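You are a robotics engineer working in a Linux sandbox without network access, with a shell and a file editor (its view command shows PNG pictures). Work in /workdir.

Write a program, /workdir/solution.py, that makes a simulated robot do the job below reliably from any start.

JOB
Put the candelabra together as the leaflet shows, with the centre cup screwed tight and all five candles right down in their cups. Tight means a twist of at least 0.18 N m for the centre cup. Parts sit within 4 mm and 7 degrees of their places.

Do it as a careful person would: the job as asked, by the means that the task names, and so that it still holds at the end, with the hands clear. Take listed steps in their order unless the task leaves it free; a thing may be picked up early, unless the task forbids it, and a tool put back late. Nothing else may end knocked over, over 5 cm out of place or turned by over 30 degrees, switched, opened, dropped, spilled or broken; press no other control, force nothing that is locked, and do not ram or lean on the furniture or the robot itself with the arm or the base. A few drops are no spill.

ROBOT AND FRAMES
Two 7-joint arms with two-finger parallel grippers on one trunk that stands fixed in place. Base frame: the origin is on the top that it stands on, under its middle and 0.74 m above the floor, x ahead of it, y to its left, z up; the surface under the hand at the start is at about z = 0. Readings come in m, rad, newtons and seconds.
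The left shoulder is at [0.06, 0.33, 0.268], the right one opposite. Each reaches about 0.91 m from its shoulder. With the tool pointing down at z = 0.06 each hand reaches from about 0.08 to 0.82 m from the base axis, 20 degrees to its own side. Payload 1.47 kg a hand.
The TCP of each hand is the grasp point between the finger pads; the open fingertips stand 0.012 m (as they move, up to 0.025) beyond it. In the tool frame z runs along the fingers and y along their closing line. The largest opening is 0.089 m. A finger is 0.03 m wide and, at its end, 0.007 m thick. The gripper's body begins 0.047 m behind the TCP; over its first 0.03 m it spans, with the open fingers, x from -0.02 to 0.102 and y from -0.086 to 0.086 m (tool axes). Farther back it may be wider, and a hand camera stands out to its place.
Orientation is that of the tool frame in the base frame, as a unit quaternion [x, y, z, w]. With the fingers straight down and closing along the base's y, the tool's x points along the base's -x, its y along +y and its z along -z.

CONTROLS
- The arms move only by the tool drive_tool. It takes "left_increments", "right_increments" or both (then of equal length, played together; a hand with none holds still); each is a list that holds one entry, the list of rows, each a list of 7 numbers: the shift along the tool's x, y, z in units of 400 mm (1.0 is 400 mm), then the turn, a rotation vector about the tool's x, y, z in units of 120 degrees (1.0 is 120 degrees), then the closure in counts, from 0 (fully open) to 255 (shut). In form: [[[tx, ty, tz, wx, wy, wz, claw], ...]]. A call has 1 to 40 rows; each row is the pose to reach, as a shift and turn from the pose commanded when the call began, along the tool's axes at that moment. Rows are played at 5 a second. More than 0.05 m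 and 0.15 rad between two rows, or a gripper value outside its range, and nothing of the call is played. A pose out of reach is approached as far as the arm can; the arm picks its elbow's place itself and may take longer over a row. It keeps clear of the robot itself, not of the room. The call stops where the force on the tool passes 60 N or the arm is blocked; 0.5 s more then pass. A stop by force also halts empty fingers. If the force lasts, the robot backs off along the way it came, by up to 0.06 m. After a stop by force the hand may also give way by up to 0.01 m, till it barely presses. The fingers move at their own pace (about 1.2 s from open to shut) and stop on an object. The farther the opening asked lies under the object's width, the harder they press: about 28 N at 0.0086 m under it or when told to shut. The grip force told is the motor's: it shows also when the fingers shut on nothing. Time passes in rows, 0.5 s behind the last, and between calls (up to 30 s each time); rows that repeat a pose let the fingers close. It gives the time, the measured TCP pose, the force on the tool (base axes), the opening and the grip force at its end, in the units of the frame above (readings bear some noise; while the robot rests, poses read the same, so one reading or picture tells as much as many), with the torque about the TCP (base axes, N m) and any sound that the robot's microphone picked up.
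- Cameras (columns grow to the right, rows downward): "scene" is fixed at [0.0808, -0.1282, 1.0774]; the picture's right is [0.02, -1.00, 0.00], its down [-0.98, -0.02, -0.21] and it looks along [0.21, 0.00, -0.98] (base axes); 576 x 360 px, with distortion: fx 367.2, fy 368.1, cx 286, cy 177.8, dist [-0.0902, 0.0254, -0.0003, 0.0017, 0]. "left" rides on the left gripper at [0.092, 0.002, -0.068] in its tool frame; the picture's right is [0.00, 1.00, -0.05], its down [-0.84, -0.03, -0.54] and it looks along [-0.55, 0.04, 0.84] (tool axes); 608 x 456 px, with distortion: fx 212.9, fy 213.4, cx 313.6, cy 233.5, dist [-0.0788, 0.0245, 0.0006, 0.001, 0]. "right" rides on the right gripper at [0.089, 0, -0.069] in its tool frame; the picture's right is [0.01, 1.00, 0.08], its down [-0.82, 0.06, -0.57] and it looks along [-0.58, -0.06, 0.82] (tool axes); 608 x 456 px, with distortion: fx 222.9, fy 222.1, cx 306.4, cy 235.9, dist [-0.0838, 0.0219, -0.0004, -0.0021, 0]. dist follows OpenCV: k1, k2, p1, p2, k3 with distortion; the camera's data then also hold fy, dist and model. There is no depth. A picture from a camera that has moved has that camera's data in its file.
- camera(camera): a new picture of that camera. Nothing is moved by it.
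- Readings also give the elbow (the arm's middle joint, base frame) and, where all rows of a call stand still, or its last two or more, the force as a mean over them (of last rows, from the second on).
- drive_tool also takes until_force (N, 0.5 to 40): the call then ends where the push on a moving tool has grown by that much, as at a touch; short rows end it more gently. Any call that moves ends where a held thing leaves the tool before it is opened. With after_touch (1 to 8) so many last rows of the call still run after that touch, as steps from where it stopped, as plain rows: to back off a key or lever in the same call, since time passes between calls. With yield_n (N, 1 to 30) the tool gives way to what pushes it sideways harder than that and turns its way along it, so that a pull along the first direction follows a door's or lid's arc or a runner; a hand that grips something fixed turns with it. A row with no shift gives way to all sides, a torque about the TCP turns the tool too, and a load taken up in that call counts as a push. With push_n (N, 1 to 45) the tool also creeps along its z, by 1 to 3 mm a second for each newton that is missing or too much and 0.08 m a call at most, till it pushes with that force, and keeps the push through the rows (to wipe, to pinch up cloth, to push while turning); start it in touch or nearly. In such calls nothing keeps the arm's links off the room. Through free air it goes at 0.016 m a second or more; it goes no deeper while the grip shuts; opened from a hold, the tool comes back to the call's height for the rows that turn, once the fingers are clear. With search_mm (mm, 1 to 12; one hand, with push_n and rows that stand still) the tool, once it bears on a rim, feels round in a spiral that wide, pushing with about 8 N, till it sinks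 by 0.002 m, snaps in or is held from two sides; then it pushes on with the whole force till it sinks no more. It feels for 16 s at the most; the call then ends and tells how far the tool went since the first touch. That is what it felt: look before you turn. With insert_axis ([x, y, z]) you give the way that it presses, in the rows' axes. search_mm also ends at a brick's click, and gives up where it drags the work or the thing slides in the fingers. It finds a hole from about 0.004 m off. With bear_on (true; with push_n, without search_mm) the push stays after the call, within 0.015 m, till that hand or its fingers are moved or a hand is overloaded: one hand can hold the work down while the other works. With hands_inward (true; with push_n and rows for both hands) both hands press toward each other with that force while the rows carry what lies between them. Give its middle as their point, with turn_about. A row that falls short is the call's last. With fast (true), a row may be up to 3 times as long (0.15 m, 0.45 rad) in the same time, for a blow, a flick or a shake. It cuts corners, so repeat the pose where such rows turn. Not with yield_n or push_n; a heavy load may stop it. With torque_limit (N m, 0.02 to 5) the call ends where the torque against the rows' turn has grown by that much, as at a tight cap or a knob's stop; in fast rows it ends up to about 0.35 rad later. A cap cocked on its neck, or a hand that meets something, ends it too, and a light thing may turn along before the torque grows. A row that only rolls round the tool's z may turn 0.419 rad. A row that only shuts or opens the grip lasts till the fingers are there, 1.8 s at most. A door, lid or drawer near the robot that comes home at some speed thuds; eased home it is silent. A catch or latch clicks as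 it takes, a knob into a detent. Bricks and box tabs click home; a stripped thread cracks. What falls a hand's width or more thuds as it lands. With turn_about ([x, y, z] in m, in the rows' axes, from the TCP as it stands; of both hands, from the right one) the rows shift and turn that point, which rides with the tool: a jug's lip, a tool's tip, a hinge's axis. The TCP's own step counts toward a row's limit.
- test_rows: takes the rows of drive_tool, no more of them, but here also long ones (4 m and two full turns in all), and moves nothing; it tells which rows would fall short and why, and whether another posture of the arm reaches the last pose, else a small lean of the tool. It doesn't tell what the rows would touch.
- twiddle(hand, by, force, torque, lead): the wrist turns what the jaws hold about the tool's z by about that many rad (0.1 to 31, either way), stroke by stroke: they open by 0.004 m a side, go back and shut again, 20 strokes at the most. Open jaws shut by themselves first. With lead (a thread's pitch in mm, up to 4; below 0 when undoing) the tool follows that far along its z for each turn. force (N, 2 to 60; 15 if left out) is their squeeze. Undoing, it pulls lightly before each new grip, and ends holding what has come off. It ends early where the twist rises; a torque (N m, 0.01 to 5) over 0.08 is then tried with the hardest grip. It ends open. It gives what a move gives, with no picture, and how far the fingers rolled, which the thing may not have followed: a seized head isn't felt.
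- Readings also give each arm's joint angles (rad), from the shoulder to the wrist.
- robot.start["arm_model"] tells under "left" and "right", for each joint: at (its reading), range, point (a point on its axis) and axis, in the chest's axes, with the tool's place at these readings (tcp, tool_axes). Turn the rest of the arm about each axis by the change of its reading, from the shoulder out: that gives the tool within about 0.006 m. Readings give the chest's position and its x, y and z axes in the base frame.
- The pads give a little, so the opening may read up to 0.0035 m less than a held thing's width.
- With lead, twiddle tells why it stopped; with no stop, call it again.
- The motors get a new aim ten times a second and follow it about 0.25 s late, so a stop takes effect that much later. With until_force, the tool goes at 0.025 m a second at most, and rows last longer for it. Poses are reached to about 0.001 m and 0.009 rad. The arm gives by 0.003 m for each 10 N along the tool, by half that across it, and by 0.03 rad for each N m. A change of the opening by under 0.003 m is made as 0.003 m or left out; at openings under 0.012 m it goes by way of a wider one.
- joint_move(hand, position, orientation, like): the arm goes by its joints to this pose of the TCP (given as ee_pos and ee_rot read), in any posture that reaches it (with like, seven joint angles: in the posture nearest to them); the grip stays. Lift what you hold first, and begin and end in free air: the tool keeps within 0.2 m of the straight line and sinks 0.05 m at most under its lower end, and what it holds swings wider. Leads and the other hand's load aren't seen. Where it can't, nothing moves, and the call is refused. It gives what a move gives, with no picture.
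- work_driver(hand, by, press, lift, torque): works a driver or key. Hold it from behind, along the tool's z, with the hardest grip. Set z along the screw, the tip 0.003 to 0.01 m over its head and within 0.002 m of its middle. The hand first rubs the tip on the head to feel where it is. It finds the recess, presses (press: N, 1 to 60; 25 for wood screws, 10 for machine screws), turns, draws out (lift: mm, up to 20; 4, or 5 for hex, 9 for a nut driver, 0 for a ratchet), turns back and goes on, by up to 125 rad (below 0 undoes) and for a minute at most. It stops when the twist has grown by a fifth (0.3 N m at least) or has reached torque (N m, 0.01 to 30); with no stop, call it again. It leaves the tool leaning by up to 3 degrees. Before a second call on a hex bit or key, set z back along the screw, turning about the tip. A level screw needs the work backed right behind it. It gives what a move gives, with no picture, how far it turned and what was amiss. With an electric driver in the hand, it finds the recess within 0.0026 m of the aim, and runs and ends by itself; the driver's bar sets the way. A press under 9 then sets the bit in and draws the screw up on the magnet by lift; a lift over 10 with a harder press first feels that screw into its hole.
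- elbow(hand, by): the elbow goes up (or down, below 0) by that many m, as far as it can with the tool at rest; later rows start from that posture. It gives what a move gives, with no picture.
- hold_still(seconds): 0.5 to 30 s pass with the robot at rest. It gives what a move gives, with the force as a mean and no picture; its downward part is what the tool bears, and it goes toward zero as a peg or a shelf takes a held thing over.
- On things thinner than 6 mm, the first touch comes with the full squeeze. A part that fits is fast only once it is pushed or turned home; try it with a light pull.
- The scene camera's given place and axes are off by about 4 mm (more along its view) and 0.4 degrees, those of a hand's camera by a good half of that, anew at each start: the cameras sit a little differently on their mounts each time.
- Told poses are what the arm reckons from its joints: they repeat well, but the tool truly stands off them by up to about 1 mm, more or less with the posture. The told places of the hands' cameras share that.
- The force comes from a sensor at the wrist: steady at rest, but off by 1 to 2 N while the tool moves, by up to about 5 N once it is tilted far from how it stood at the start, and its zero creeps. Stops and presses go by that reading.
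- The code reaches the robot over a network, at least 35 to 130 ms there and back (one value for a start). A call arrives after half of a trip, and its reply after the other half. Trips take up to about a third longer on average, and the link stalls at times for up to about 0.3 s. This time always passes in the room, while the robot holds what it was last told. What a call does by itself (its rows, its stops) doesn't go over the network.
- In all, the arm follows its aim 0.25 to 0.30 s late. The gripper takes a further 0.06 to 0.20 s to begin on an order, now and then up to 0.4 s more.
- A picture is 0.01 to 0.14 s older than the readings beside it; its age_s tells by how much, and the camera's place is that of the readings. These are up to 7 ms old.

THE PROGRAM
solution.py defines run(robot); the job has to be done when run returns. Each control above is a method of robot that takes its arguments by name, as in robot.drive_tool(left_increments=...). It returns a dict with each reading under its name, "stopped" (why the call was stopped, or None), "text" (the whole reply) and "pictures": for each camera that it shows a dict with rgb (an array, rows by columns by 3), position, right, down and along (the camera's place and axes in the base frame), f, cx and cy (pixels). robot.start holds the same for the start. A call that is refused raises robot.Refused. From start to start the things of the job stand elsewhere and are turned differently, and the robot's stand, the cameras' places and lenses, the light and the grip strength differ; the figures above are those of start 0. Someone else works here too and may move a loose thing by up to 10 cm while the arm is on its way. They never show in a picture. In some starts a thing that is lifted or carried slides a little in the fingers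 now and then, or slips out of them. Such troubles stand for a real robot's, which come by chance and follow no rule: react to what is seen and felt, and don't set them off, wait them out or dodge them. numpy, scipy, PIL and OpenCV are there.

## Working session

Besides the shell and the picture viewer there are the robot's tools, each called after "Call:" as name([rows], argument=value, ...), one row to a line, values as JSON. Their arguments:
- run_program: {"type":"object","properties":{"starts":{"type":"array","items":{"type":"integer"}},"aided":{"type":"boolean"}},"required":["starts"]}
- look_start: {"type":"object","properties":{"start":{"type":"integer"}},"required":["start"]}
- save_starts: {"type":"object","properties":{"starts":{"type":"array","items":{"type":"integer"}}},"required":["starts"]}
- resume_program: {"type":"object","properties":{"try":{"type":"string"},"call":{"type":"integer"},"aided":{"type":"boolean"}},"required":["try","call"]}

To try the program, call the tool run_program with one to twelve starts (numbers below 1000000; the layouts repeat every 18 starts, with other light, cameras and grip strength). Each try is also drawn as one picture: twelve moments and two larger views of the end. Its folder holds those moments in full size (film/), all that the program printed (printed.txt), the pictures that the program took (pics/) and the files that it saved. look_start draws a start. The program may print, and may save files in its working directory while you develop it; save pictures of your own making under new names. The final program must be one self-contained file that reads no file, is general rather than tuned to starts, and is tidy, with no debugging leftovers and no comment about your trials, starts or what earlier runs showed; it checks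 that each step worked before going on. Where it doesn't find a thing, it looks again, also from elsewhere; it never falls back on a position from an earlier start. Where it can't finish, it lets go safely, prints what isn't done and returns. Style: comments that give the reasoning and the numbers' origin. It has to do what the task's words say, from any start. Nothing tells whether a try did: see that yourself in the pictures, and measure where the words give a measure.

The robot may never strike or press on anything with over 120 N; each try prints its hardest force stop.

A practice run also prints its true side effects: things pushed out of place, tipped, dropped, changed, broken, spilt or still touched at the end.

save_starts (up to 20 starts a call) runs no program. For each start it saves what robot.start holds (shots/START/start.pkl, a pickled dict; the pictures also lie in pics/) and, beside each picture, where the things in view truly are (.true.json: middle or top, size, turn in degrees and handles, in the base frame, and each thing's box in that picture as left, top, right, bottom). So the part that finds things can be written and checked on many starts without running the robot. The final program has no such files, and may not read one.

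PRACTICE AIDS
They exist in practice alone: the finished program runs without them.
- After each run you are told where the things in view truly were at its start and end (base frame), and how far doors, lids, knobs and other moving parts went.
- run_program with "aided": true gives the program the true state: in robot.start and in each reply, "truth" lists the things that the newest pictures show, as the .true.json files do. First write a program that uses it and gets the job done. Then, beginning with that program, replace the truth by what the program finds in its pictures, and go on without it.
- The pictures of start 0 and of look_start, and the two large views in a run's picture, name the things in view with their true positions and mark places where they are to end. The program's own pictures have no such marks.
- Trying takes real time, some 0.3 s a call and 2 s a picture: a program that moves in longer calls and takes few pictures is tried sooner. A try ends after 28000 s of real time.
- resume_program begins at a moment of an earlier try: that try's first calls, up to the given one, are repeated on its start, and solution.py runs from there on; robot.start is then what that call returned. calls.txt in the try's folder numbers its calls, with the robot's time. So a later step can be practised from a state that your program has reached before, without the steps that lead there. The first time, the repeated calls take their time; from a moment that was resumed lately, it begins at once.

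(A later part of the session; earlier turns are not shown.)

Call:
run_program(starts=[3016,3017,3018,3019,3020,3021,3022,3023,3024,3025,3026,3027], aided=false)

```text
start 3016: the program ran to its end; ended at 1686 s after 764 calls; force stops 0; side effects: none; picture: runs/062_start3016/film.png
truly, at the start (base frame, m): long branch middle [0.55, 0.266, 0.017], turned -124.0 degrees; spacer bead middle [0.195, 0.0, 0.007], turned -54.0 degrees; short branch middle [0.512, -0.011, 0.017], turned 129.0 degrees; drip pan middle [0.235, 0.275, 0.002], turned 73.0 degrees; drip pan middle [0.405, 0.382, 0.002], turned -155.0 degrees; drip pan middle [0.485, 0.548, 0.002], turned 114.0 degrees; drip pan middle [0.59, 0.483, 0.002], turned 71.0 degrees; red candle middle [0.129, 0.177, 0.05], turned 85.0 degrees; red candle middle [0.082, 0.139, 0.05], turned -134.0 degrees; red candle middle [0.035, 0.102, 0.05], turned 128.0 degrees; red candle middle [0.143, 0.111, 0.05], turned -5.0 degrees; red candle middle [0.096, 0.073, 0.05], turned 87.0 degrees; centre cup middle [0.347, 0.038, 0.019], turned -131.0 degrees; candelabra foot middle [0.368, 0.195, 0.077], turned -113.0 degrees; leaflet middle [0.732, 0.184, 0.129], turned -136.0 degrees
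truly, at the end (base frame, m): long branch middle [0.368, 0.19, 0.112], turned -89.0 degrees; spacer bead middle [0.368, 0.189, 0.118], turned -76.0 degrees; short branch middle [0.368, 0.19, 0.15], turned -179.0 degrees; drip pan middle [0.371, 0.075, 0.115], turned 98.0 degrees; drip pan middle [0.365, 0.305, 0.115], turned 24.0 degrees; drip pan middle [0.283, 0.189, 0.153], turned -19.0 degrees; drip pan middle [0.453, 0.191, 0.153], turned -19.0 degrees; red candle middle [0.371, 0.075, 0.163], turned -56.0 degrees; red candle middle [0.453, 0.191, 0.201], turned -136.0 degrees; red candle middle [0.373, 0.19, 0.229], turned 117.0 degrees; red candle middle [0.365, 0.305, 0.163], turned -140.0 degrees; red candle middle [0.284, 0.189, 0.202], turned 111.0 degrees; centre cup middle [0.368, 0.19, 0.168], turned -126.0 degrees; wax taper tin middle [0.364, -0.346, 0.062], turned -132.0 degrees; silver polish tin middle [0.285, -0.441, 0.047], turned 172.0 degrees
Stopped: the foot is nowhere to be seen
Not done: a candle is not in its place

start 3017: the program ran to its end; ended at 1059 s after 440 calls; force stops 0; side effects: none; picture: runs/062_start3017/film.png
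truly, at the start (base frame, m): long branch middle [0.538, 0.135, 0.019], turned -123.0 degrees; spacer bead middle [0.284, 0.275, 0.009], turned -78.0 degrees; short branch middle [0.41, -0.132, 0.019], turned -178.0 degrees; drip pan middle [0.353, 0.307, 0.003], turned -149.0 degrees; drip pan middle [0.508, 0.323, 0.003], turned -35.0 degrees; drip pan middle [0.435, 0.149, 0.003], turned 130.0 degrees; drip pan middle [0.467, 0.252, 0.003], turned 84.0 degrees; red candle middle [0.13, -0.061, 0.052], turned 77.0 degrees; red candle middle [0.093, -0.108, 0.052], turned 124.0 degrees; red candle middle [0.056, -0.155, 0.052], turned 155.0 degrees; red candle middle [0.159, -0.122, 0.052], turned -55.0 degrees; red candle middle [0.122, -0.169, 0.052], turned -61.0 degrees; centre cup middle [0.225, 0.026, 0.021], turned -106.0 degrees; candelabra foot middle [0.335, 0.094, 0.079], turned -102.0 degrees; leaflet middle [0.7, 0.026, 0.131], turned -134.0 degrees; candle holder block middle [0.117, -0.127, 0.01], turned -128.0 degrees
truly, at the end (base frame, m): long branch middle [0.335, 0.096, 0.114], turned -14.0 degrees; spacer bead middle [0.335, 0.096, 0.12], turned -137.0 degrees; short branch middle [0.336, 0.095, 0.152], turned 76.0 degrees; drip pan middle [0.356, 0.178, 0.154], turned -29.0 degrees; drip pan middle [0.315, 0.012, 0.154], turned -162.0 degrees; drip pan middle [0.223, 0.123, 0.116], turned -86.0 degrees; drip pan middle [0.447, 0.068, 0.116], turned 160.0 degrees; red candle middle [0.224, 0.122, 0.165], turned -5.0 degrees; red candle middle [0.356, 0.178, 0.203], turned -3.0 degrees; red candle middle [0.335, 0.096, 0.223], turned 27.0 degrees; red candle middle [0.447, 0.069, 0.165], turned 112.0 degrees; red candle middle [0.315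, 0.013, 0.203], turned 107.0 degrees; centre cup middle [0.335, 0.095, 0.17], turned 172.0 degrees; wax taper tin middle [0.214, -0.418, 0.064], turned -84.0 degrees; silver polish tin middle [0.19, -0.544, 0.049], turned -173.0 degrees
The candelabra is put together.

start 3018: the program ran to its end; ended at 1062 s after 441 calls; force stops 0; side effects: none; picture: runs/062_start3018/film.png
truly, at the start (base frame, m): long branch middle [0.626, 0.25, 0.018], turned -146.0 degrees; spacer bead middle [0.521, 0.395, 0.008], turned 9.0 degrees; short branch middle [0.415, -0.139, 0.018], turned -76.0 degrees; drip pan middle [0.245, 0.12, 0.002], turned 137.0 degrees; drip pan middle [0.482, 0.513, 0.002], turned -172.0 degrees; drip pan middle [0.589, 0.46, 0.002], turned 114.0 degrees; drip pan middle [0.396, 0.289, 0.002], turned 19.0 degrees; red candle middle [0.276, 0.016, 0.051], turned -144.0 degrees; red candle middle [0.233, -0.025, 0.051], turned 92.0 degrees; red candle middle [0.189, -0.066, 0.051], turned -163.0 degrees; red candle middle [0.296, -0.048, 0.051], turned -42.0 degrees; red candle middle [0.252, -0.089, 0.051], turned 98.0 degrees; centre cup middle [0.43, 0.011, 0.02], turned -134.0 degrees; candle holder block middle [0.253, -0.047, 0.009], turned -137.0 degrees; candelabra foot middle [0.406, 0.147, 0.077], turned -70.0 degrees; wax taper tin middle [0.454, -0.362, 0.063], turned -82.0 degrees
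truly, at the end (base frame, m): long branch middle [0.404, 0.146, 0.112], turned 24.0 degrees; spacer bead middle [0.403, 0.145, 0.118], turned 169.0 degrees; short branch middle [0.404, 0.146, 0.15], turned -66.0 degrees; drip pan middle [0.509, 0.192, 0.115], turned -18.0 degrees; drip pan middle [0.369, 0.223, 0.153], turned -148.0 degrees; drip pan middle [0.438, 0.068, 0.153], turned -43.0 degrees; drip pan middle [0.299, 0.099, 0.115], turned -2.0 degrees; red candle middle [0.298, 0.099, 0.164], turned 127.0 degrees; red candle middle [0.439, 0.067, 0.202], turned 158.0 degrees; red candle middle [0.405, 0.145, 0.222], turned -164.0 degrees; red candle middle [0.509, 0.193, 0.164], turned -61.0 degrees; red candle middle [0.371, 0.223, 0.202], turned -102.0 degrees; centre cup middle [0.404, 0.146, 0.168], turned -51.0 degrees; silver polish tin middle [0.363, -0.502, 0.048], turned -156.0 degrees; wax taper tin middle [0.454, -0.362, 0.063], turned -82.0 degrees
The candelabra is put together.

start 3019: the program ran to its end; ended at 1177 s after 494 calls; force stops 0; side effects: none; picture: runs/062_start3019/film.png
truly, at the start (base frame, m): long branch middle [0.607, 0.245, 0.017], turned -148.0 degrees; spacer bead middle [0.493, 0.035, 0.007], turned 17.0 degrees; short branch middle [0.407, -0.109, 0.017], turned -122.0 degrees; drip pan middle [0.506, 0.449, 0.002], turned -82.0 degrees; drip pan middle [0.63, 0.336, 0.002], turned 123.0 degrees; drip pan middle [0.426, 0.324, 0.002], turned 111.0 degrees; drip pan middle [0.593, 0.514, 0.002], turned 43.0 degrees; red candle middle [0.224, 0.048, 0.05], turned 80.0 degrees; red candle middle [0.176, 0.012, 0.05], turned -169.0 degrees; red candle middle [0.128, -0.024, 0.05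], turned 167.0 degrees; red candle middle [0.236, -0.018, 0.05], turned 37.0 degrees; red candle middle [0.187, -0.054, 0.05], turned 103.0 degrees; centre cup middle [0.282, 0.11, 0.013], turned -148.0 degrees; candelabra foot middle [0.403, 0.166, 0.077], turned -166.0 degrees; candle holder block middle [0.194, -0.012, 0.008], turned -143.0 degrees
truly, at the end (base frame, m): long branch middle [0.406, 0.165, 0.112], turned 14.0 degrees; spacer bead middle [0.405, 0.165, 0.118], turned -59.0 degrees; short branch middle [0.406, 0.165, 0.15], turned -76.0 degrees; drip pan middle [0.385, 0.248, 0.153], turned -114.0 degrees; drip pan middle [0.294, 0.137, 0.115], turned -112.0 degrees; drip pan middle [0.517, 0.192, 0.115], turned 124.0 degrees; drip pan middle [0.426, 0.082, 0.153], turned 169.0 degrees; red candle middle [0.518, 0.193, 0.164], turned -65.0 degrees; red candle middle [0.385, 0.247, 0.201], turned -20.0 degrees; red candle middle [0.406, 0.166, 0.221], turned -112.0 degrees; red candle middle [0.294, 0.137, 0.163], turned -61.0 degrees; red candle middle [0.426, 0.082, 0.201], turned -85.0 degrees; centre cup middle [0.405, 0.165, 0.168], turned -114.0 degrees; wax taper tin middle [0.31, -0.363, 0.062], turned -151.0 degrees; silver polish tin middle [0.194, -0.429, 0.047], turned 172.0 degrees
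The candelabra is put together.

start 3020: the program ran to its end; ended at 1502 s after 611 calls; force stops 0; side effects: none; picture: runs/062_start3020/film.png
truly, at the start (base frame, m): long branch middle [0.474, -0.023, 0.011], turned 75.0 degrees; spacer bead middle [0.215, -0.269, 0.001], turned -16.0 degrees; short branch middle [0.454, -0.392, 0.011], turned -175.0 degrees; drip pan middle [0.397, -0.063, -0.004], turned 129.0 degrees; drip pan middle [0.232, 0.029, -0.004], turned -65.0 degrees; drip pan middle [0.495, -0.249, -0.004], turned 151.0 degrees; drip pan middle [0.379, 0.143, -0.004], turned 90.0 degrees; red candle middle [0.217, -0.396, 0.044], turned -9.0 degrees; red candle middle [0.213, -0.456, 0.044], turned 168.0 degrees; red candle middle [0.208, -0.515, 0.044], turned -52.0 degrees; red candle middle [0.275, -0.43, 0.044], turned -19.0 degrees; red candle middle [0.27, -0.49, 0.044], turned -92.0 degrees; centre cup middle [0.191, -0.162, 0.007], turned 73.0 degrees; leaflet middle [0.699, -0.035, 0.123], turned -95.0 degrees; candelabra foot middle [0.369, -0.259, 0.071], turned -67.0 degrees; candle holder block middle [0.243, -0.458, 0.002], turned -95.0 degrees
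truly, at the end (base frame, m): long branch middle [0.368, -0.255, 0.106], turned -159.0 degrees; spacer bead middle [0.367, -0.256, 0.112], turned 140.0 degrees; short branch middle [0.368, -0.256, 0.144], turned 111.0 degrees; drip pan middle [0.261, -0.296, 0.108], turned 178.0 degrees; drip pan middle [0.399, -0.335, 0.146], turned -134.0 degrees; drip pan middle [0.476, -0.214, 0.108], turned -62.0 degrees; drip pan middle [0.338, -0.176, 0.146], turned -159.0 degrees; red candle middle [0.261, -0.296, 0.157], turned 11.0 degrees; red candle middle [0.398, -0.335, 0.195], turned -29.0 degrees; red candle middle [0.368, -0.255, 0.215], turned 59.0 degrees; red candle middle [0.476, -0.215, 0.157], turned 85.0 degrees; red candle middle [0.338, -0.177, 0.195], turned -19.0 degrees; centre cup middle [0.368, -0.255, 0.162], turned 173.0 degrees; candle holder block middle [0.243, -0.458, 0.002], turned -95.0 degrees
The candelabra is put together.

start 3021: the program ran to its end; ended at 1029 s after 447 calls; force stops 0; side effects: none; picture: runs/062_start3021/film.png
truly, at the start (base frame, m): long branch middle [0.585, 0.228, 0.012], turned -129.0 degrees; spacer bead middle [0.271, 0.312, 0.002], turned -80.0 degrees; short branch middle [0.331, -0.186, 0.012], turned 111.0 degrees; drip pan middle [0.412, 0.258, -0.003], turned -40.0 degrees; drip pan middle [0.559, 0.407, -0.003], turned -20.0 degrees; drip pan middle [0.39, -0.044, -0.003], turned 8.0 degrees; drip pan middle [0.384, 0.396, -0.003], turned 111.0 degrees; red candle middle [0.195, 0.007, 0.045], turned -156.0 degrees; red candle middle [0.152, -0.035, 0.045], turned -108.0 degrees; red candle middle [0.108, -0.077, 0.045], turned 28.0 degrees; red candle middle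 [0.215, -0.057, 0.045], turned -50.0 degrees; red candle middle [0.172, -0.099, 0.045], turned -96.0 degrees; centre cup middle [0.246, 0.115, 0.014], turned -109.0 degrees; candelabra foot middle [0.375, 0.105, 0.072], turned -120.0 degrees; leaflet middle [0.728, 0.128, 0.124], turned -135.0 degrees; candle holder block middle [0.172, -0.056, 0.003], turned -136.0 degrees
truly, at the end (base frame, m): long branch middle [0.375, 0.105, 0.107], turned -34.0 degrees; spacer bead middle [0.375, 0.105, 0.113], turned -68.0 degrees; short branch middle [0.375, 0.105, 0.145], turned -123.0 degrees; drip pan middle [0.279, 0.169, 0.109], turned -6.0 degrees; drip pan middle [0.328, 0.035, 0.147], turned 172.0 degrees; drip pan middle [0.471, 0.041, 0.11], turned 133.0 degrees; drip pan middle [0.423, 0.176, 0.147], turned 122.0 degrees; red candle middle [0.471, 0.041, 0.158], turned 36.0 degrees; red candle middle [0.424, 0.177, 0.196], turned -141.0 degrees; red candle middle [0.376, 0.103, 0.216], turned -33.0 degrees; red candle middle [0.281, 0.168, 0.158], turned -83.0 degrees; red candle middle [0.33, 0.034, 0.196], turned 70.0 degrees; centre cup middle [0.375, 0.105, 0.163], turned 157.0 degrees; wax taper tin middle [0.341, -0.406, 0.057], turned -175.0 degrees; silver polish tin middle [0.319, -0.526, 0.042], turned -75.0 degrees
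The candelabra is put together.

start 3022: the program ran to its end; ended at 1258 s after 553 calls; force stops 0; side effects: none; picture: runs/062_start3022/film.png
truly, at the start (base frame, m): long branch middle [0.436, 0.071, 0.013], turned -84.0 degrees; short branch middle [0.639, -0.224, 0.013], turned -62.0 degrees; drip pan middle [0.345, 0.179, -0.002], turned -158.0 degrees; drip pan middle [0.341, 0.002, -0.002], turned 99.0 degrees; drip pan middle [0.477, -0.143, -0.002], turned -8.0 degrees; drip pan middle [0.237, 0.012, -0.002], turned -37.0 degrees; red candle middle [0.266, -0.335, 0.046], turned -88.0 degrees; red candle middle [0.269, -0.395, 0.046], turned -103.0 degrees; red candle middle [0.272, -0.455, 0.046], turned -46.0 degrees; red candle middle [0.328, -0.362, 0.046], turned 26.0 degrees; red candle middle [0.331, -0.422, 0.046], turned 109.0 degrees; centre cup middle [0.394, -0.273, 0.015], turned -112.0 degrees; leaflet middle [0.589, 0.142, 0.125], turned -84.0 degrees; candelabra foot middle [0.339, -0.154, 0.073], turned -35.0 degrees; candle holder block middle [0.299, -0.393, 0.004], turned -87.0 degrees
truly, at the end (base frame, m): long branch middle [0.339, -0.153, 0.108], turned -125.0 degrees; spacer bead middle [0.339, -0.154, 0.114], turned -51.0 degrees; short branch middle [0.339, -0.153, 0.146], turned 146.0 degrees; drip pan middle [0.269, -0.106, 0.149], turned -83.0 degrees; drip pan middle [0.273, -0.248, 0.111], turned -93.0 degrees; drip pan middle [0.406, -0.06, 0.111], turned 46.0 degrees; drip pan middle [0.41, -0.201, 0.149], turned -48.0 degrees; red candle middle [0.405, -0.06, 0.159], turned -51.0 degrees; red candle middle [0.41, -0.201, 0.197], turned 109.0 degrees; red candle middle [0.339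, -0.153, 0.217], turned 75.0 degrees; red candle middle [0.273, -0.247, 0.159], turned 13.0 degrees; red candle middle [0.269, -0.106, 0.197], turned 39.0 degrees; centre cup middle [0.339, -0.153, 0.164], turned -54.0 degrees; candle holder block middle [0.299, -0.393, 0.004], turned -87.0 degrees; leaflet middle [0.589, 0.142, 0.125], turned -84.0 degrees
The candelabra is put together.

start 3023: the program ran to its end; ended at 1434 s after 595 calls; force stops 0; side effects: none; picture: runs/062_start3023/film.png
truly, at the start (base frame, m): long branch middle [0.671, 0.184, 0.013], turned -125.0 degrees; spacer bead middle [0.313, 0.276, 0.003], turned 80.0 degrees; short branch middle [0.399, -0.106, 0.013], turned -151.0 degrees; drip pan middle [0.565, 0.366, -0.003], turned 16.0 degrees; drip pan middle [0.548, 0.264, -0.003], turned 94.0 degrees; drip pan middle [0.68, 0.379, -0.003], turned 43.0 degrees; drip pan middle [0.372, 0.21, -0.003], turned -117.0 degrees; red candle middle [0.264, 0.011, 0.046], turned -29.0 degrees; red candle middle [0.216, -0.025, 0.046], turned -160.0 degrees; red candle middle [0.167, -0.06, 0.046], turned -15.0 degrees; red candle middle [0.275, -0.056, 0.046], turned -118.0 degrees; red candle middle [0.227, -0.091, 0.046], turned -110.0 degrees; centre cup middle [0.33, 0.028, 0.009], turned 139.0 degrees; candelabra foot middle [0.445, 0.13, 0.072], turned -85.0 degrees; candle holder block middle [0.233, -0.049, 0.004], turned -144.0 degrees; leaflet middle [0.821, 0.111, 0.124], turned -130.0 degrees
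truly, at the end (base frame, m): long branch middle [0.445, 0.121, 0.108], turned 178.0 degrees; spacer bead middle [0.445, 0.121, 0.114], turned -125.0 degrees; short branch middle [0.445, 0.121, 0.146], turned 87.0 degrees; drip pan middle [0.441, 0.036, 0.148], turned -100.0 degrees; drip pan middle [0.561, 0.117, 0.11], turned 51.0 degrees; drip pan middle [0.449, 0.205, 0.148], turned 41.0 degrees; drip pan middle [0.331, 0.126, 0.11], turned -49.0 degrees; red candle middle [0.328, 0.126, 0.159], turned 81.0 degrees; red candle middle [0.441, 0.036, 0.197], turned -48.0 degrees; red candle middle [0.445, 0.12, 0.217], turned -168.0 degrees; red candle middle [0.56, 0.117, 0.159], turned -5.0 degrees; red candle middle [0.449, 0.205, 0.197], turned 157.0 degrees; centre cup middle [0.445, 0.121, 0.164], turned 115.0 degrees; silver polish tin middle [0.238, -0.451, 0.043], turned -179.0 degrees; wax taper tin middle [0.363, -0.419, 0.058], turned -98.0 degrees
The candelabra is put together.

start 3024: the program ran to its end; ended at 1470 s after 608 calls; force stops 0; side effects: none; picture: runs/062_start3024/film.png
truly, at the start (base frame, m): long branch middle [0.542, -0.089, 0.021], turned -79.0 degrees; spacer bead middle [0.355, -0.292, 0.011], turned 14.0 degrees; short branch middle [0.596, -0.434, 0.021], turned 168.0 degrees; drip pan middle [0.24, 0.102, 0.005], turned -178.0 degrees; drip pan middle [0.284, -0.046, 0.005], turned 91.0 degrees; drip pan middle [0.232, -0.263, 0.005], turned 28.0 degrees; drip pan middle [0.223, 0.01, 0.005], turned 157.0 degrees; red candle middle [0.269, -0.376, 0.054], turned -132.0 degrees; red candle middle [0.278, -0.436, 0.054], turned -47.0 degrees; red candle middle [0.287, -0.495, 0.054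], turned -4.0 degrees; red candle middle [0.333, -0.397, 0.054], turned -71.0 degrees; red candle middle [0.342, -0.456, 0.054], turned -164.0 degrees; centre cup middle [0.399, 0.139, 0.016], turned -124.0 degrees; candelabra foot middle [0.37, -0.183, 0.08], turned -91.0 degrees; leaflet middle [0.684, 0.095, 0.132], turned -91.0 degrees; candle holder block middle [0.307, -0.431, 0.012], turned -81.0 degrees
truly, at the end (base frame, m): long branch middle [0.371, -0.184, 0.115], turned 0.0 degrees; spacer bead middle [0.371, -0.184, 0.121], turned 59.0 degrees; short branch middle [0.371, -0.184, 0.153], turned -90.0 degrees; drip pan middle [0.371, -0.269, 0.156], turned -111.0 degrees; drip pan middle [0.256, -0.185, 0.118], turned -43.0 degrees; drip pan middle [0.486, -0.184, 0.118], turned -151.0 degrees; drip pan middle [0.371, -0.099, 0.156], turned 157.0 degrees; red candle middle [0.256, -0.185, 0.167], turned -109.0 degrees; red candle middle [0.37, -0.099, 0.204], turned -138.0 degrees; red candle middle [0.371, -0.184, 0.225], turned 61.0 degrees; red candle middle [0.486, -0.184, 0.167], turned -27.0 degrees; red candle middle [0.372, -0.269, 0.205], turned -141.0 degrees; centre cup middle [0.37, -0.184, 0.171], turned -139.0 degrees; candle holder block middle [0.307, -0.431, 0.012], turned -81.0 degrees
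The candelabra is put together.

start 3025: the program ran to its end; ended at 1409 s after 615 calls; force stops 1, the hardest at 60 N; side effects: none; picture: runs/062_start3025/film.png
truly, at the start (base frame, m): long branch middle [0.406, 0.362, 0.012], turned 90.0 degrees; spacer bead middle [0.327, 0.246, 0.002], turned -15.0 degrees; short branch middle [0.521, -0.105, 0.012], turned 83.0 degrees; drip pan middle [0.141, 0.132, -0.004], turned 13.0 degrees; drip pan middle [0.255, 0.38, -0.004], turned -89.0 degrees; drip pan middle [0.143, 0.053, -0.004], turned -86.0 degrees; drip pan middle [0.473, 0.095, -0.004], turned -18.0 degrees; red candle middle [0.233, -0.109, 0.045], turned 75.0 degrees; red candle middle [0.248, -0.167, 0.045], turned 12.0 degrees; red candle middle [0.263, -0.225, 0.045], turned -95.0 degrees; red candle middle [0.299, -0.123, 0.045], turned -119.0 degrees; red candle middle [0.314, -0.181, 0.045], turned 124.0 degrees; centre cup middle [0.232, -0.018, 0.007], turned -87.0 degrees; candle holder block middle [0.277, -0.16, 0.003], turned -75.0 degrees; leaflet middle [0.561, 0.416, 0.123], turned -83.0 degrees; candelabra foot middle [0.321, 0.108, 0.071], turned -84.0 degrees
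truly, at the end (base frame, m): long branch middle [0.317, 0.109, 0.106], turned 1.0 degrees; spacer bead middle [0.318, 0.109, 0.112], turned 29.0 degrees; short branch middle [0.317, 0.109, 0.144], turned -90.0 degrees; drip pan middle [0.433, 0.112, 0.109], turned 104.0 degrees; drip pan middle [0.317, 0.193, 0.147], turned -112.0 degrees; drip pan middle [0.318, 0.024, 0.147], turned -19.0 degrees; drip pan middle [0.202, 0.107, 0.109], turned 6.0 degrees; red candle middle [0.432, 0.112, 0.158], turned -36.0 degrees; red candle middle [0.317, 0.023, 0.196], turned -78.0 degrees; red candle middle [0.317, 0.108, 0.215], turned 155.0 degrees; red candle middle [0.202, 0.105, 0.158], turned 129.0 degrees; red candle middle [0.317, 0.193, 0.195], turned -11.0 degrees; centre cup middle [0.317, 0.109, 0.162], turned 166.0 degrees; leaflet middle [0.561, 0.416, 0.123], turned -83.0 degrees; candle holder block middle [0.277, -0.159, 0.003], turned -75.0 degrees; wax taper tin middle [0.704, -0.235, 0.057], turned -114.0 degrees
The candelabra is put together.

start 3026: the program ran to its end; ended at 1140 s after 468 calls; force stops 0; side effects: none; picture: runs/062_start3026/film.png
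truly, at the start (base frame, m): long branch middle [0.692, 0.24, 0.017], turned 36.0 degrees; spacer bead middle [0.339, 0.421, 0.007], turned 84.0 degrees; short branch middle [0.438, -0.061, 0.017], turned -117.0 degrees; drip pan middle [0.365, 0.301, 0.001], turned -35.0 degrees; drip pan middle [0.678, 0.423, 0.001], turned -50.0 degrees; drip pan middle [0.478, 0.375, 0.001], turned -128.0 degrees; drip pan middle [0.517, 0.525, 0.001], turned -81.0 degrees; red candle middle [0.189, 0.086, 0.05], turned -179.0 degrees; red candle middle [0.145, 0.046, 0.05], turned 1.0 degrees; red candle middle [0.101, 0.005, 0.05], turned -79.0 degrees; red candle middle [0.208, 0.022, 0.05], turned -17.0 degrees; red candle middle [0.164, -0.019, 0.05], turned 22.0 degrees; centre cup middle [0.305, 0.127, 0.013], turned 112.0 degrees; candelabra foot middle [0.411, 0.167, 0.077], turned -166.0 degrees; leaflet middle [0.825, 0.115, 0.128], turned -141.0 degrees; candle holder block middle [0.165, 0.024, 0.008], turned -138.0 degrees
truly, at the end (base frame, m): long branch middle [0.412, 0.167, 0.112], turned 16.0 degrees; spacer bead middle [0.412, 0.167, 0.118], turned 78.0 degrees; short branch middle [0.411, 0.167, 0.15], turned 108.0 degrees; drip pan middle [0.523, 0.198, 0.114], turned 115.0 degrees; drip pan middle [0.385, 0.248, 0.152], turned -32.0 degrees; drip pan middle [0.301, 0.136, 0.114], turned -73.0 degrees; drip pan middle [0.437, 0.087, 0.152], turned 142.0 degrees; red candle middle [0.524, 0.199, 0.163], turned 13.0 degrees; red candle middle [0.385, 0.248, 0.201], turned -160.0 degrees; red candle middle [0.411, 0.167, 0.221], turned -22.0 degrees; red candle middle [0.301, 0.135, 0.163], turned -113.0 degrees; red candle middle [0.437, 0.086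, 0.201], turned -163.0 degrees; centre cup middle [0.411, 0.167, 0.168], turned -179.0 degrees; wax taper tin middle [0.299, -0.346, 0.062], turned -94.0 degrees; silver polish tin middle [0.255, -0.444, 0.047], turned -95.0 degrees
The candelabra is put together.

start 3027: the program ran to its end; ended at 1313 s after 557 calls; force stops 0; side effects: none; picture: runs/062_start3027/film.png
truly, at the start (base frame, m): long branch middle [0.458, -0.06, 0.02], turned -103.0 degrees; spacer bead middle [0.384, -0.415, 0.01], turned -106.0 degrees; short branch middle [0.513, -0.501, 0.02], turned -3.0 degrees; drip pan middle [0.176, -0.284, 0.004], turned 102.0 degrees; drip pan middle [0.161, -0.067, 0.004], turned -29.0 degrees; drip pan middle [0.227, -0.104, 0.004], turned -137.0 degrees; drip pan middle [0.368, 0.081, 0.004], turned -125.0 degrees; red candle middle [0.23, -0.471, 0.053], turned 113.0 degrees; red candle middle [0.212, -0.528, 0.053], turned 134.0 degrees; red candle middle [0.193, -0.585, 0.053], turned 4.0 degrees; red candle middle [0.278, -0.518, 0.053], turned 59.0 degrees; red candle middle [0.26, -0.575, 0.053], turned 133.0 degrees; centre cup middle [0.268, -0.398, 0.022], turned -101.0 degrees; leaflet middle [0.608, -0.018, 0.131], turned -96.0 degrees; candelabra foot middle [0.334, -0.261, 0.08], turned -151.0 degrees; candle holder block middle [0.24, -0.537, 0.011], turned -108.0 degrees
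truly, at the end (base frame, m): long branch middle [0.335, -0.261, 0.115], turned -154.0 degrees; spacer bead middle [0.335, -0.261, 0.121], turned 100.0 degrees; short branch middle [0.334, -0.261, 0.153], turned 116.0 degrees; drip pan middle [0.438, -0.21, 0.117], turned -143.0 degrees; drip pan middle [0.372, -0.337, 0.155], turned 109.0 degrees; drip pan middle [0.232, -0.311, 0.117], turned 92.0 degrees; drip pan middle [0.297, -0.184, 0.155], turned -100.0 degrees; red candle middle [0.438, -0.21, 0.166], turned -130.0 degrees; red candle middle [0.372, -0.337, 0.204], turned -87.0 degrees; red candle middle [0.336, -0.261, 0.224], turned 52.0 degrees; red candle middle [0.232, -0.311, 0.166], turned 85.0 degrees; red candle middle [0.297, -0.184, 0.204], turned -154.0 degrees; centre cup middle [0.334, -0.26, 0.171], turned -35.0 degrees; candle holder block middle [0.24, -0.537, 0.011], turned -108.0 degrees
The candelabra is put together.
```

View /workdir/runs/062_start3016/film.png

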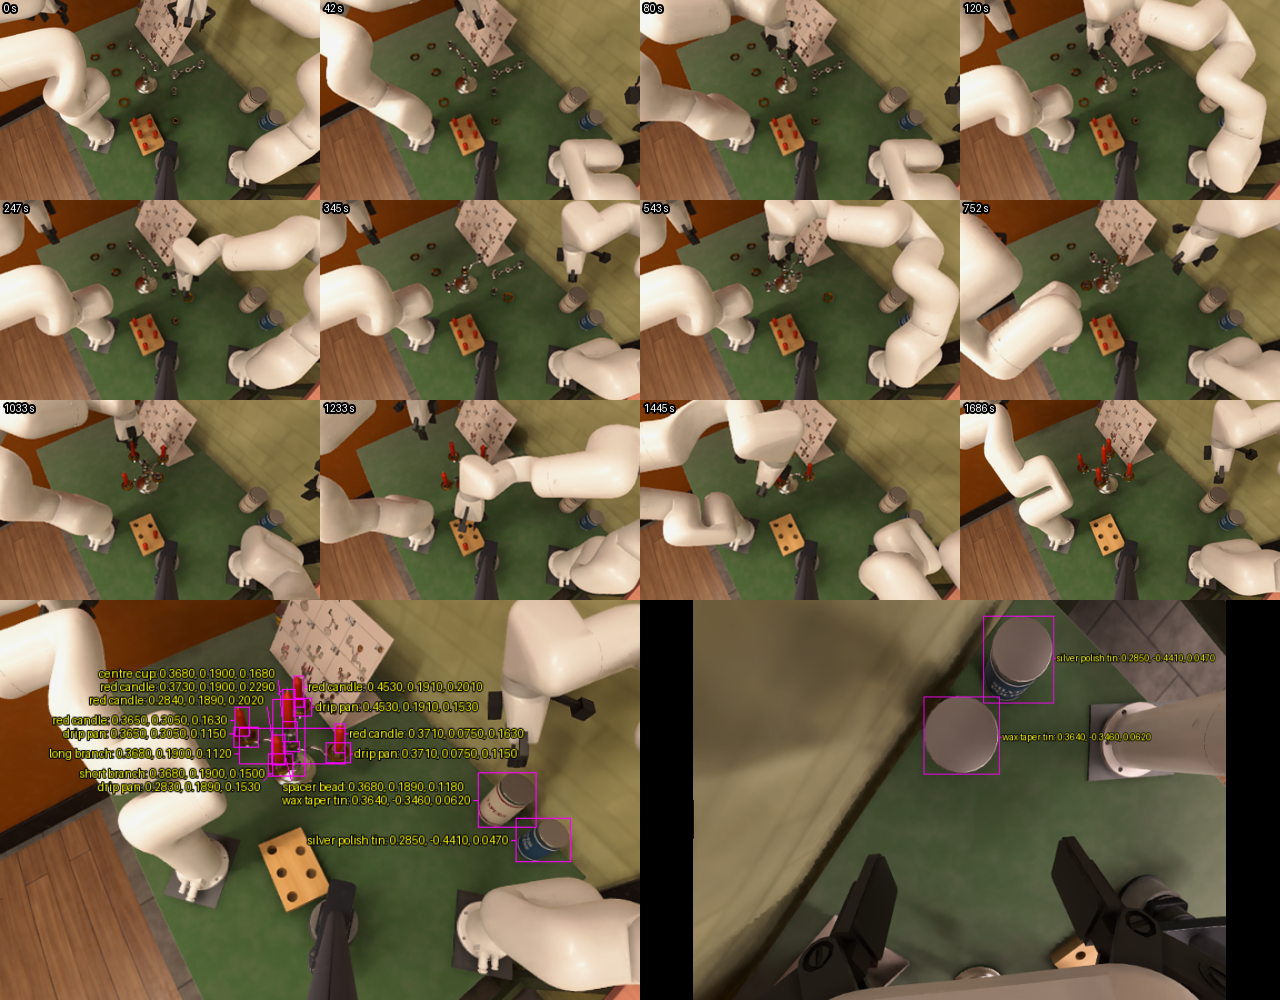

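```bash
cd /workdir && cat dev/pattern.py | head -40; python3 dev/pattern.py runs/062_start3016 | tail -60; ls runs/062_start3016; tail -3 runs/062_start3016/calls.txt | cut -c1-300
```

```text
import sys
for d in sys.argv[1:]:
    L=[l.split() for l in open(d+'/calls.txt')]
    s='';t0=0
    for l in L:
        t=float(l[1]); k=l[3]; c={'camera':'C','joint_move':'.','drive_tool':'d','twiddle':'W','test_rows':'\n[%s %ds]T'%(l[0],t)}.get(k,'?')
        if k=='drive_tool' and t-t0>5.2: c='D'
        s+=c; t0=t
    print(d); print(s)
runs/062_start3016
CC.C.C.C.C.C.C..C.C....C.C.C.C.C.C.C.C.C.C.C..C.C.C..C.C.ddd....C.C.C.C..C.C.C....dCD....Cdd
[93 217s]Td...CddddD...Cdd
[110 260s]Td.C.C.dddddCD....Cdd
[131 301s]Td.C.C.dddddCD......Cdd
[154 355s]Td.Cddddd...Cdd
[169 381s]Td..C.C.DdddCd...Cdd
[189 419s]Td..C.C.dddWWWddCd.dd.ddddddddddddddddddddddddddddddddddddCd......Cdd
[258 640s]Td..C.C.DddCD...Cdd
[277 679s]Td...CddddD....Cdd
[295 716s]Td.....C.C..DddCd....Cdd
[319 763s]Td.C.C.DddCd.Cdd
[335 791s]Td...C..C.DddCd....Cdd
[357 835s]T
[358 835s]Td......C.C.dDDDDdddCd..Cdd
[385 899s]Td...C..C.dDDDdddCD....Cdd
[411 964s]Td....Cddddd.......Cdd
[433 1010s]Td.C.C.dDDDDdddCD.....Cdd
[458 1079s]Td.Cddddd.Cdd
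[471 1106s]Td...C.C.dDDDdddCD...d..dC..C..C.C.C.C...dC.C.CD...Cdd
[525 1247s]Td...Cddddd.......Cdd
[546 1289s]Td..C.C.dDDDDDDDddddC.dC..C.C.C..C.C....dC...C.C..C.C..C.C..C....C.C.C.C..C..C.C.C.C.C......C.C.C....C.C..C..C.C.....C.C.C..C..C.C.C.C.C.C........C...C.C...C..C..C..C.C...C..C.C......C..C..C.C.C.C..C..C.C.C.....C.C.Cdd
calls.txt
film
film.png
pics
printed.txt
solution.py
761 1678.6 s camera
762 1682.4 s drive_tool
763 1686.1 s drive_tool
```

```bash
cd /workdir && wc -l src/*.py && cat src/p7_job.py
```

```text
   224 src/p1_shapes.py
   244 src/p2_edges.py
   427 src/p3_room.py
   173 src/p4_find.py
   248 src/p5_look.py
   362 src/p6_handle.py
   330 src/p7_job.py
  2008 total


# ---------------------------------------------------------------------------
# The job
# ---------------------------------------------------------------------------

SEATED = 2.5 * MM  # a part no higher than this is down; the job allows 4 mm, and 7 degrees
THREAD = 5.3 * MM  # the centre cup drops onto its stud till this much is left to screw
# Twists in N m. The job asks for 0.18, and the wrist reads to about 0.03. If the pads hold, the cup gets a good
# reserve, since its candle may work it back by a few degrees.
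TIGHT, TIGHTEST = 0.21, 0.3


class Job(Handler):
    def __init__(self, robot):
        super().__init__(robot)
        self.seats, self.tight = [], False

    def lay_out(self):
        """The seats in the leaflet's order. Candles go from low to high; of like parts, those by the foot go first."""
        nearest = sorted(self.things, key=lambda thing: norm(thing.middle - self.foot.middle))
        (long,), (short,), pans, (bead,), candles, (cup,) = ([t for t in nearest if t.shape is shape] for shape in KIT)
        stack = ((long, 0.095, 0), (bead, 0.111, 0), (short, 0.133, np.pi / 2), (cup, 0.149, 0))
        seats = [Seat(part, self.foot, shift(z * Z) @ turn(Z, yaw), STUD_TOP - z) for part, z, yaw in stack]
        sockets = [(long, -0.115), (long, 0.115), (short, -0.085), (short, 0.085)]
        for parts, z in ((pans, 0.0178), (candles, 0.022)):
            seats += [Seat(part, base, shift([x, 0, z]), 0.042 - z) for part, (base, x) in zip(parts, sockets)]
        return seats + [Seat(candles[4], cup, shift(0.026 * Z), 0.02)]

    def rehearse(self):
        """For each seat, with the earlier ones filled: the cost of getting its part, of reaching it, and its pose."""
        before, results = [seat.part.pose for seat in self.seats], []
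        for seat in self.seats:
            results.append((self.access(seat.part), self.reach(seat), seat.pose))
            seat.part.pose = seat.pose
        for seat, pose in zip(self.seats, before):
            seat.part.pose = pose
        return results

    def prepare(self):
        """Find everything, choose the way of the long branch, stand up what lies and move what it would overhang."""
        self.take_stock()
        self.seats, options = self.lay_out(), []
        for _ in range(2):
            self.foot.pose = self.foot.pose @ turn(Z, np.pi / 2)
            results = self.rehearse()
            # A part that would be hemmed in can be moved beforehand, which caps its cost.
            options.append((sum(min(access, 1) + reach for access, reach, _ in results), results, self.foot.pose))
        _, results, self.foot.pose = min(options, key=lambda option: option[0])
        for seat, (access, _, pose) in zip(self.seats, results):
            worth = 0.4 if access < 1 else 0.15  # two plain grasps; less where the hand would all but touch
            if not upright(seat.part) or access > self.access(seat.part) + worth:
                self.persist(self.set_aside, Seat(seat.part, self.foot, inv(self.foot.pose) @ pose, seat.depth))

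    def persist(self, step, seat):
        """Repeat a step till it reports success, and look things over after each mishap."""
        self.mishaps, trouble = 0, None
        for arm in self.arms:
            arm.tried = []
        for _ in range(30):
            try:
                if trouble:
                    self.recover(seat)
                trouble = None
                if step(seat):
                    return
            except Trouble as mishap:
                self.mishaps, trouble = self.mishaps + 1, mishap
        raise Hopeless(str(trouble or f"no progress with the {seat.part.shape.name}"))

    def recover(self, seat):
        """Empty the hands, and see where the stand and the part are now."""
        part = seat.part
        self.free_hands()
        self.regain_stand()
        if part in self.built:
            return
        last = part.pose
        if norm((part.middle - place(seat.pose))[:2]) < 0.04 and self.gauge(seat, self.circle_seat(seat)) is not None:
            return
        part.pose = rested(part.shape, last, self.table.level)
        part.pose = self.find_again(part)

    def relocate(self, part, move):
        if move.kind == "carry":
            self.pick(part, move)
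            self.set_down(move.arm, move.goal)
        elif move.kind == "drag":
            self.drag(part, move)
        elif self.mishaps > 1 and not (part.shape is CANDLE and upright(part)):
            self.nudge(part)
        else:  # further looks may show more room round it
            raise NoWay(f"neither hand gets at the {part.shape.name}")
        if move.kind != "carry" or not upright(part):  # it may trail behind, roll or topple
            part.pose = self.find_again(part)

    def set_aside(self, seat):
        self.relocate(seat.part, self.plan(seat, aside=True))
        return upright(seat.part)

    def advance(self, seat):
        """Bring a part one move nearer to its seat. Tells whether it sits there."""
        part = seat.part
        if part in self.built:
            return True
        move = self.plan(seat, aside=False)
        arm = move.arm
        if seat.grips and arm:
            self.take(part, move)
            home = seat.aligned @ inv(arm.grip)
            arm.move(shift(place(part.pose) - place(seat.pose)) @ home)  # if it is cocked, this sets it straight
            down = self.lower(arm, seat, home)
        elif move.kind == "fit":
            self.pick(part, move)
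            down = self.insert(arm, seat, inv(seat.pose) @ move.goal)
        else:
            self.relocate(part, move)
            return False
        if part.shape is CUP:
            self.run_down(arm)
        self.let_go(arm)
        if down:
            self.gauge(seat, [arm.look()])
        if part not in self.built:
            raise Trouble(f"the {part.shape.name} does not sit in its place")
        return True

    def circle_seat(self, seat):
        return self.circle(carry(seat.pose, seat.part.shape.high[2] * Z), [0.2] * 3)

    def gauge(self, seat, views):
        """How far above its seat a part is seen, or None if it isn't there. If it is down, it counts as built in."""
        part = seat.part
        if not self.sight_stand(views):
            raise Trouble("the stand is not where it was")
        guess, mouth = Thing(part.shape, seat.aligned), seat.pose @ shift(seat.depth * Z)
        others = [thing for thing in self.things if thing is not part]
        # A branch has play on the square post. A candle may be cocked in its socket, which takes more than one
        # picture to tell; and its small tip gives its height only once its long sides fit, hence the second round.
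        lean, play = DEG * (part.shape is CANDLE), span(6 * DEG * (part.shape in BRANCHES), 0.75 * DEG)
        for sway in (span(16 * lean * (len(views) > 1), 2 * DEG), [0]):
            guess.pose = guess.pose @ shift((place(seat.pose) - place(guess.pose)) * Z)
            offsets = lattice(np.arange(-3 * MM, seat.depth + 4 * MM, MM), sway, sway, play)
            motions = about(place(mouth), turn(offsets[:, 1:])) @ shift(offsets[:, :1] * guess.pose[:3, 2])
            guess.pose = motions[agreement([guess], views, motions, others, blur=0.8).argmax()] @ guess.pose
            refine([guess], views, [0.1 * MM, 0.1 * MM, MM, lean, lean, 0], others, frame=mouth, reaches=(3, 2, 1.5))
        self.built = [thing for thing in self.built if thing is not part]
        if agreement([guess], views, others=others)[0] < 0.25:
            return None
        part.pose, rise = guess.pose, (place(guess.pose) - place(seat.pose))[2]
        if rise < SEATED and guess.pose[2, 2] > np.cos(7 * DEG):
            part.pose = shift(place(seat.pose) - place(part.pose)) @ part.pose
            self.built.append(part)
        return rise

    def sight_seat(self, arm, seat, above):
        """With the part in the hand, measure both it and its seat in the same pictures, so that their errors cancel."""
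        part, views = arm.held, []
        for side in (-0.03, 0.03):  # from straight above, the part would hide its seat
            with contextlib.suppress(NoWay):
                self.travel(arm, above @ shift(side * Y))
                views.append(arm.look())
        if not views:
            raise NoWay(f"no way to the place of the {part.shape.name}")
        if not self.sight_held(arm, views):
            raise Trouble(f"the {part.shape.name} hangs askew in the {arm.name} hand")
        for view in views:
            view.load = Thing(part.shape, view.tool @ arm.grip)
        self.things.remove(part)
        there = self.sight_stand(views)
        self.things.append(part)
        if not there:
            raise Trouble("the stand is not where it was")
        copies, mouth = [copy.copy(thing) for thing in self.built], carry(seat.pose, seat.depth * Z)
        refine(copies, [view.near(mouth, 0.025) for view in views], [MM, MM, MM, 0, 0, 0], reaches=(3, 2, 1.5))
        return shift(place(copies[0].pose) - place(self.built[0].pose)) @ seat.pose

    def insert(self, arm, seat, spin):
        """Put the held part on its seat. Tells whether it got down; only a candle is left where it sticks."""
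        for swivel in (0, 5 * DEG, -5 * DEG):  # the post may face a little otherwise than it seemed
            above = shift((seat.depth + 0.045) * Z) @ seat.pose @ spin @ arm.grasp.tool
            target = self.sight_seat(arm, seat, above) @ spin @ turn(Z, swivel)
            home = target @ inv(arm.grip)
            self.travel(arm, shift((seat.depth + 0.02) * Z) @ home)
            weight = -arm.read("ft_force")[2]
            down = self.lower(arm, seat, shift(THREAD * (seat.part.shape is CUP) * Z) @ home)
            if down or seat.part.shape is CANDLE and arm.tug() > weight + 2.5:  # five times the sensor's scatter
                return down
            arm.move(shift((place(above) - place(arm.pose))[2] * Z) @ arm.pose)
        raise Trouble(f"the {seat.part.shape.name} does not go on")

    def lower(self, arm, seat, home):
        """Lower the held part onto its seat, feeling round wherever it rests on a rim. Tells whether it got down."""
        def rise():
            return (place(arm.pose) - place(home))[2]

        # From about 13 N on a branch's end the stand would tip. Wringing gets a tight candle in with less.
        wring = 24 * DEG * (seat.part.shape is CANDLE)
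        pushes = (8, 8, 10, 10, 12, 12, 14, 16) if wring else (5, 7, 9, 11, 13)
        arm.feel(shift(-4 * MM * Z) @ home, 3, step=1.5 * MM)
        early = (place(seat.part.pose) - place(seat.pose))[2] - seat.depth
        if early > 3.5 * MM:  # a touch so far above the rim shows that the part has slid down between the pads
            arm.grip = inv(arm.pose) @ shift(-early * Z) @ seat.part.pose
            return False
        for push in pushes:
            before = rise()
            if before < SEATED and not seat.grips:
                break
            arm.press(push, 4.8 if wring else 3, wring)
            stalled = rise() > before - 1.5 * MM
            if stalled and rise() < SEATED:
                break
            if stalled and not seat.grips:
                arm.press(min(push, 8), 0.4, search_mm=3)
                if wring and not seat.grips:  # more pushing on the rim would swivel the candle in the fingers
                    break
        down = rise() < SEATED
        if seat.base.shape is CUP:  # if the cup has followed its candle back, a clockwise stroke draws it tight again
            arm.press(push, 0.8, -wring)
        if wring:
            arm.press(1, 1.6)  # takes the strain off the arm
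        return down

    def run_down(self, arm):
        """Spin the cup down its thread with a light grip."""
        arm.held = None
        arm.open_to(arm.width + 0.01)
        arm.move(plumb(arm, place(self.foot.pose) * (1, 1, 0) + place(arm.pose) * Z))
        # The stud is an M8, of 1.25 mm pitch, and takes a good four turns.
        for _ in range(4):
            if arm.order(self.robot.twiddle, hand=arm.name, by=4 * np.pi, force=15, lead=1.25, torque=0.08):
                return
        raise Trouble("the centre cup turns without end")

    def brace(self, arm):
        """Take hold of the stand by an outer socket, with the other hand at its middle."""
        branch = self.seats[0].part
        tools = branch.pose @ np.array([grasp.tool for grasp in BRACES])
        arm.open_to(BRACES[0].width + PLAY)
        risk = self.judge(arm, arm.opening, self.obstacles([branch]))
        risks = np.maximum(risk(tools), risk(tools @ shift(-HOVER * Z)))
        # Of equally safe holds, take one with the wrist far from the other hand's, and not one that has failed.
        costs = risks - norm(place(tools @ shift(-0.2 * Z)) - carry(self.other(arm).pose, -0.2 * Z))
        costs += BARRED * (risks > 0.7)
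        for _ in range(6):
            index = (costs + sum(0.4 * pinch(apart(tool, tools), 0.15) for tool in arm.tried)).argmin()
            arm.tried.append(tools[index])
            with contextlib.suppress(NoWay):
                self.travel(arm, tools[index] @ shift(-HOVER * Z), yielding=True)
                if arm.feel(tools[index], 5):
                    raise Trouble(f"the {arm.name} hand met something on its way to the {branch.shape.name}")
                arm.open_to(0)
                return
        raise NoWay("no hand can hold the stand")

    def twist(self, arm, tool):
        """One stroke on the cup's collar. Tells the most that the wrist has read, as a mean of three readings."""
        arm.open_to(COLLAR.width + 0.012)
        arm.move(tool @ turn(Z, -18 * DEG))  # the room was checked for the middle of the stroke
        idle, twists, most = arm.read("moment")[2], [], 0
        arm.open_to(0)
        while len(twists) < 12 and most <= TIGHTEST:
            arm.move(arm.aim @ turn(Z, 3 * DEG))  # adds some 0.04 N m
            twists.append(arm.read("moment")[2] - idle)
            most = max(most, sum(twists[-3:]) / 3)
        return most

    def tighten(self, seat):
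        """Twist the cup tight, while the other hand keeps the stand from turning along."""
        options = [(*self.fitting(seat, arm, COLLAR), arm) for arm in self.arms]
        _, pose, arm = min(options, key=lambda option: option[0])
        tool = pose @ COLLAR.tool
        arm.tried.append(tool)
        arm.open_to(COLLAR.width + 0.012)
        self.travel(arm, shift(HOVER * Z) @ tool)
        if arm.feel(tool, 5):
            raise Trouble("the hand met something beside the centre cup")
        self.brace(self.other(arm))
        self.tight = self.twist(arm, tool) > TIGHTEST or self.twist(arm, tool) > TIGHT
        self.let_go(arm)
        self.let_go(self.other(arm))
        if not self.sight_stand([arm.look()]):
            self.regain_stand()
        if not self.tight:
            raise Trouble("the centre cup does not get tight")
        return True

    def inspect(self):
        """Look the candles over once more (they and the cup lock the rest), and closely at what seems amiss."""
        views = self.circle(carry(self.foot.pose, 0.2 * Z), [0.25] * 3)
        for seat in self.seats:
            if seat.part.shape is CANDLE:
                self.gauge(seat, views)
            if seat.part not in self.built:
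                self.gauge(seat, self.circle_seat(seat))

    def work(self):
        self.prepare()
        for _ in range(4):
            for seat in self.seats:
                self.persist(self.advance, seat)
                if seat.part.shape is CUP and not self.tight:
                    self.persist(self.tighten, seat)
            self.inspect()
            if not self.undone():
                return

    def undone(self):
        if not self.seats:
            return ["nothing is put together"]
        loose = [f"a {seat.part.shape.name} is not in its place" for seat in self.seats if seat.part not in self.built]
        return loose + ["the centre cup is not tight"] * (not self.tight)

    def withdraw(self):
        """Leave the hands empty and well clear of the work."""
        with contextlib.suppress(Trouble):
            self.free_hands()
        for arm in self.arms if self.built else ():
            with contextlib.suppress(Trouble):
                self.park(arm, np.array([(*thing.middle, thing.shape.radius) for thing in self.built]))


def run(robot):
    job = Job(robot)
    try:
        job.work()
    except (Trouble, Hopeless) as trouble:
        print("Stopped:", trouble)
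    job.withdraw()
    print("Not done: " + "; ".join(job.undone()) if job.undone() else "The candelabra is put together.")
```

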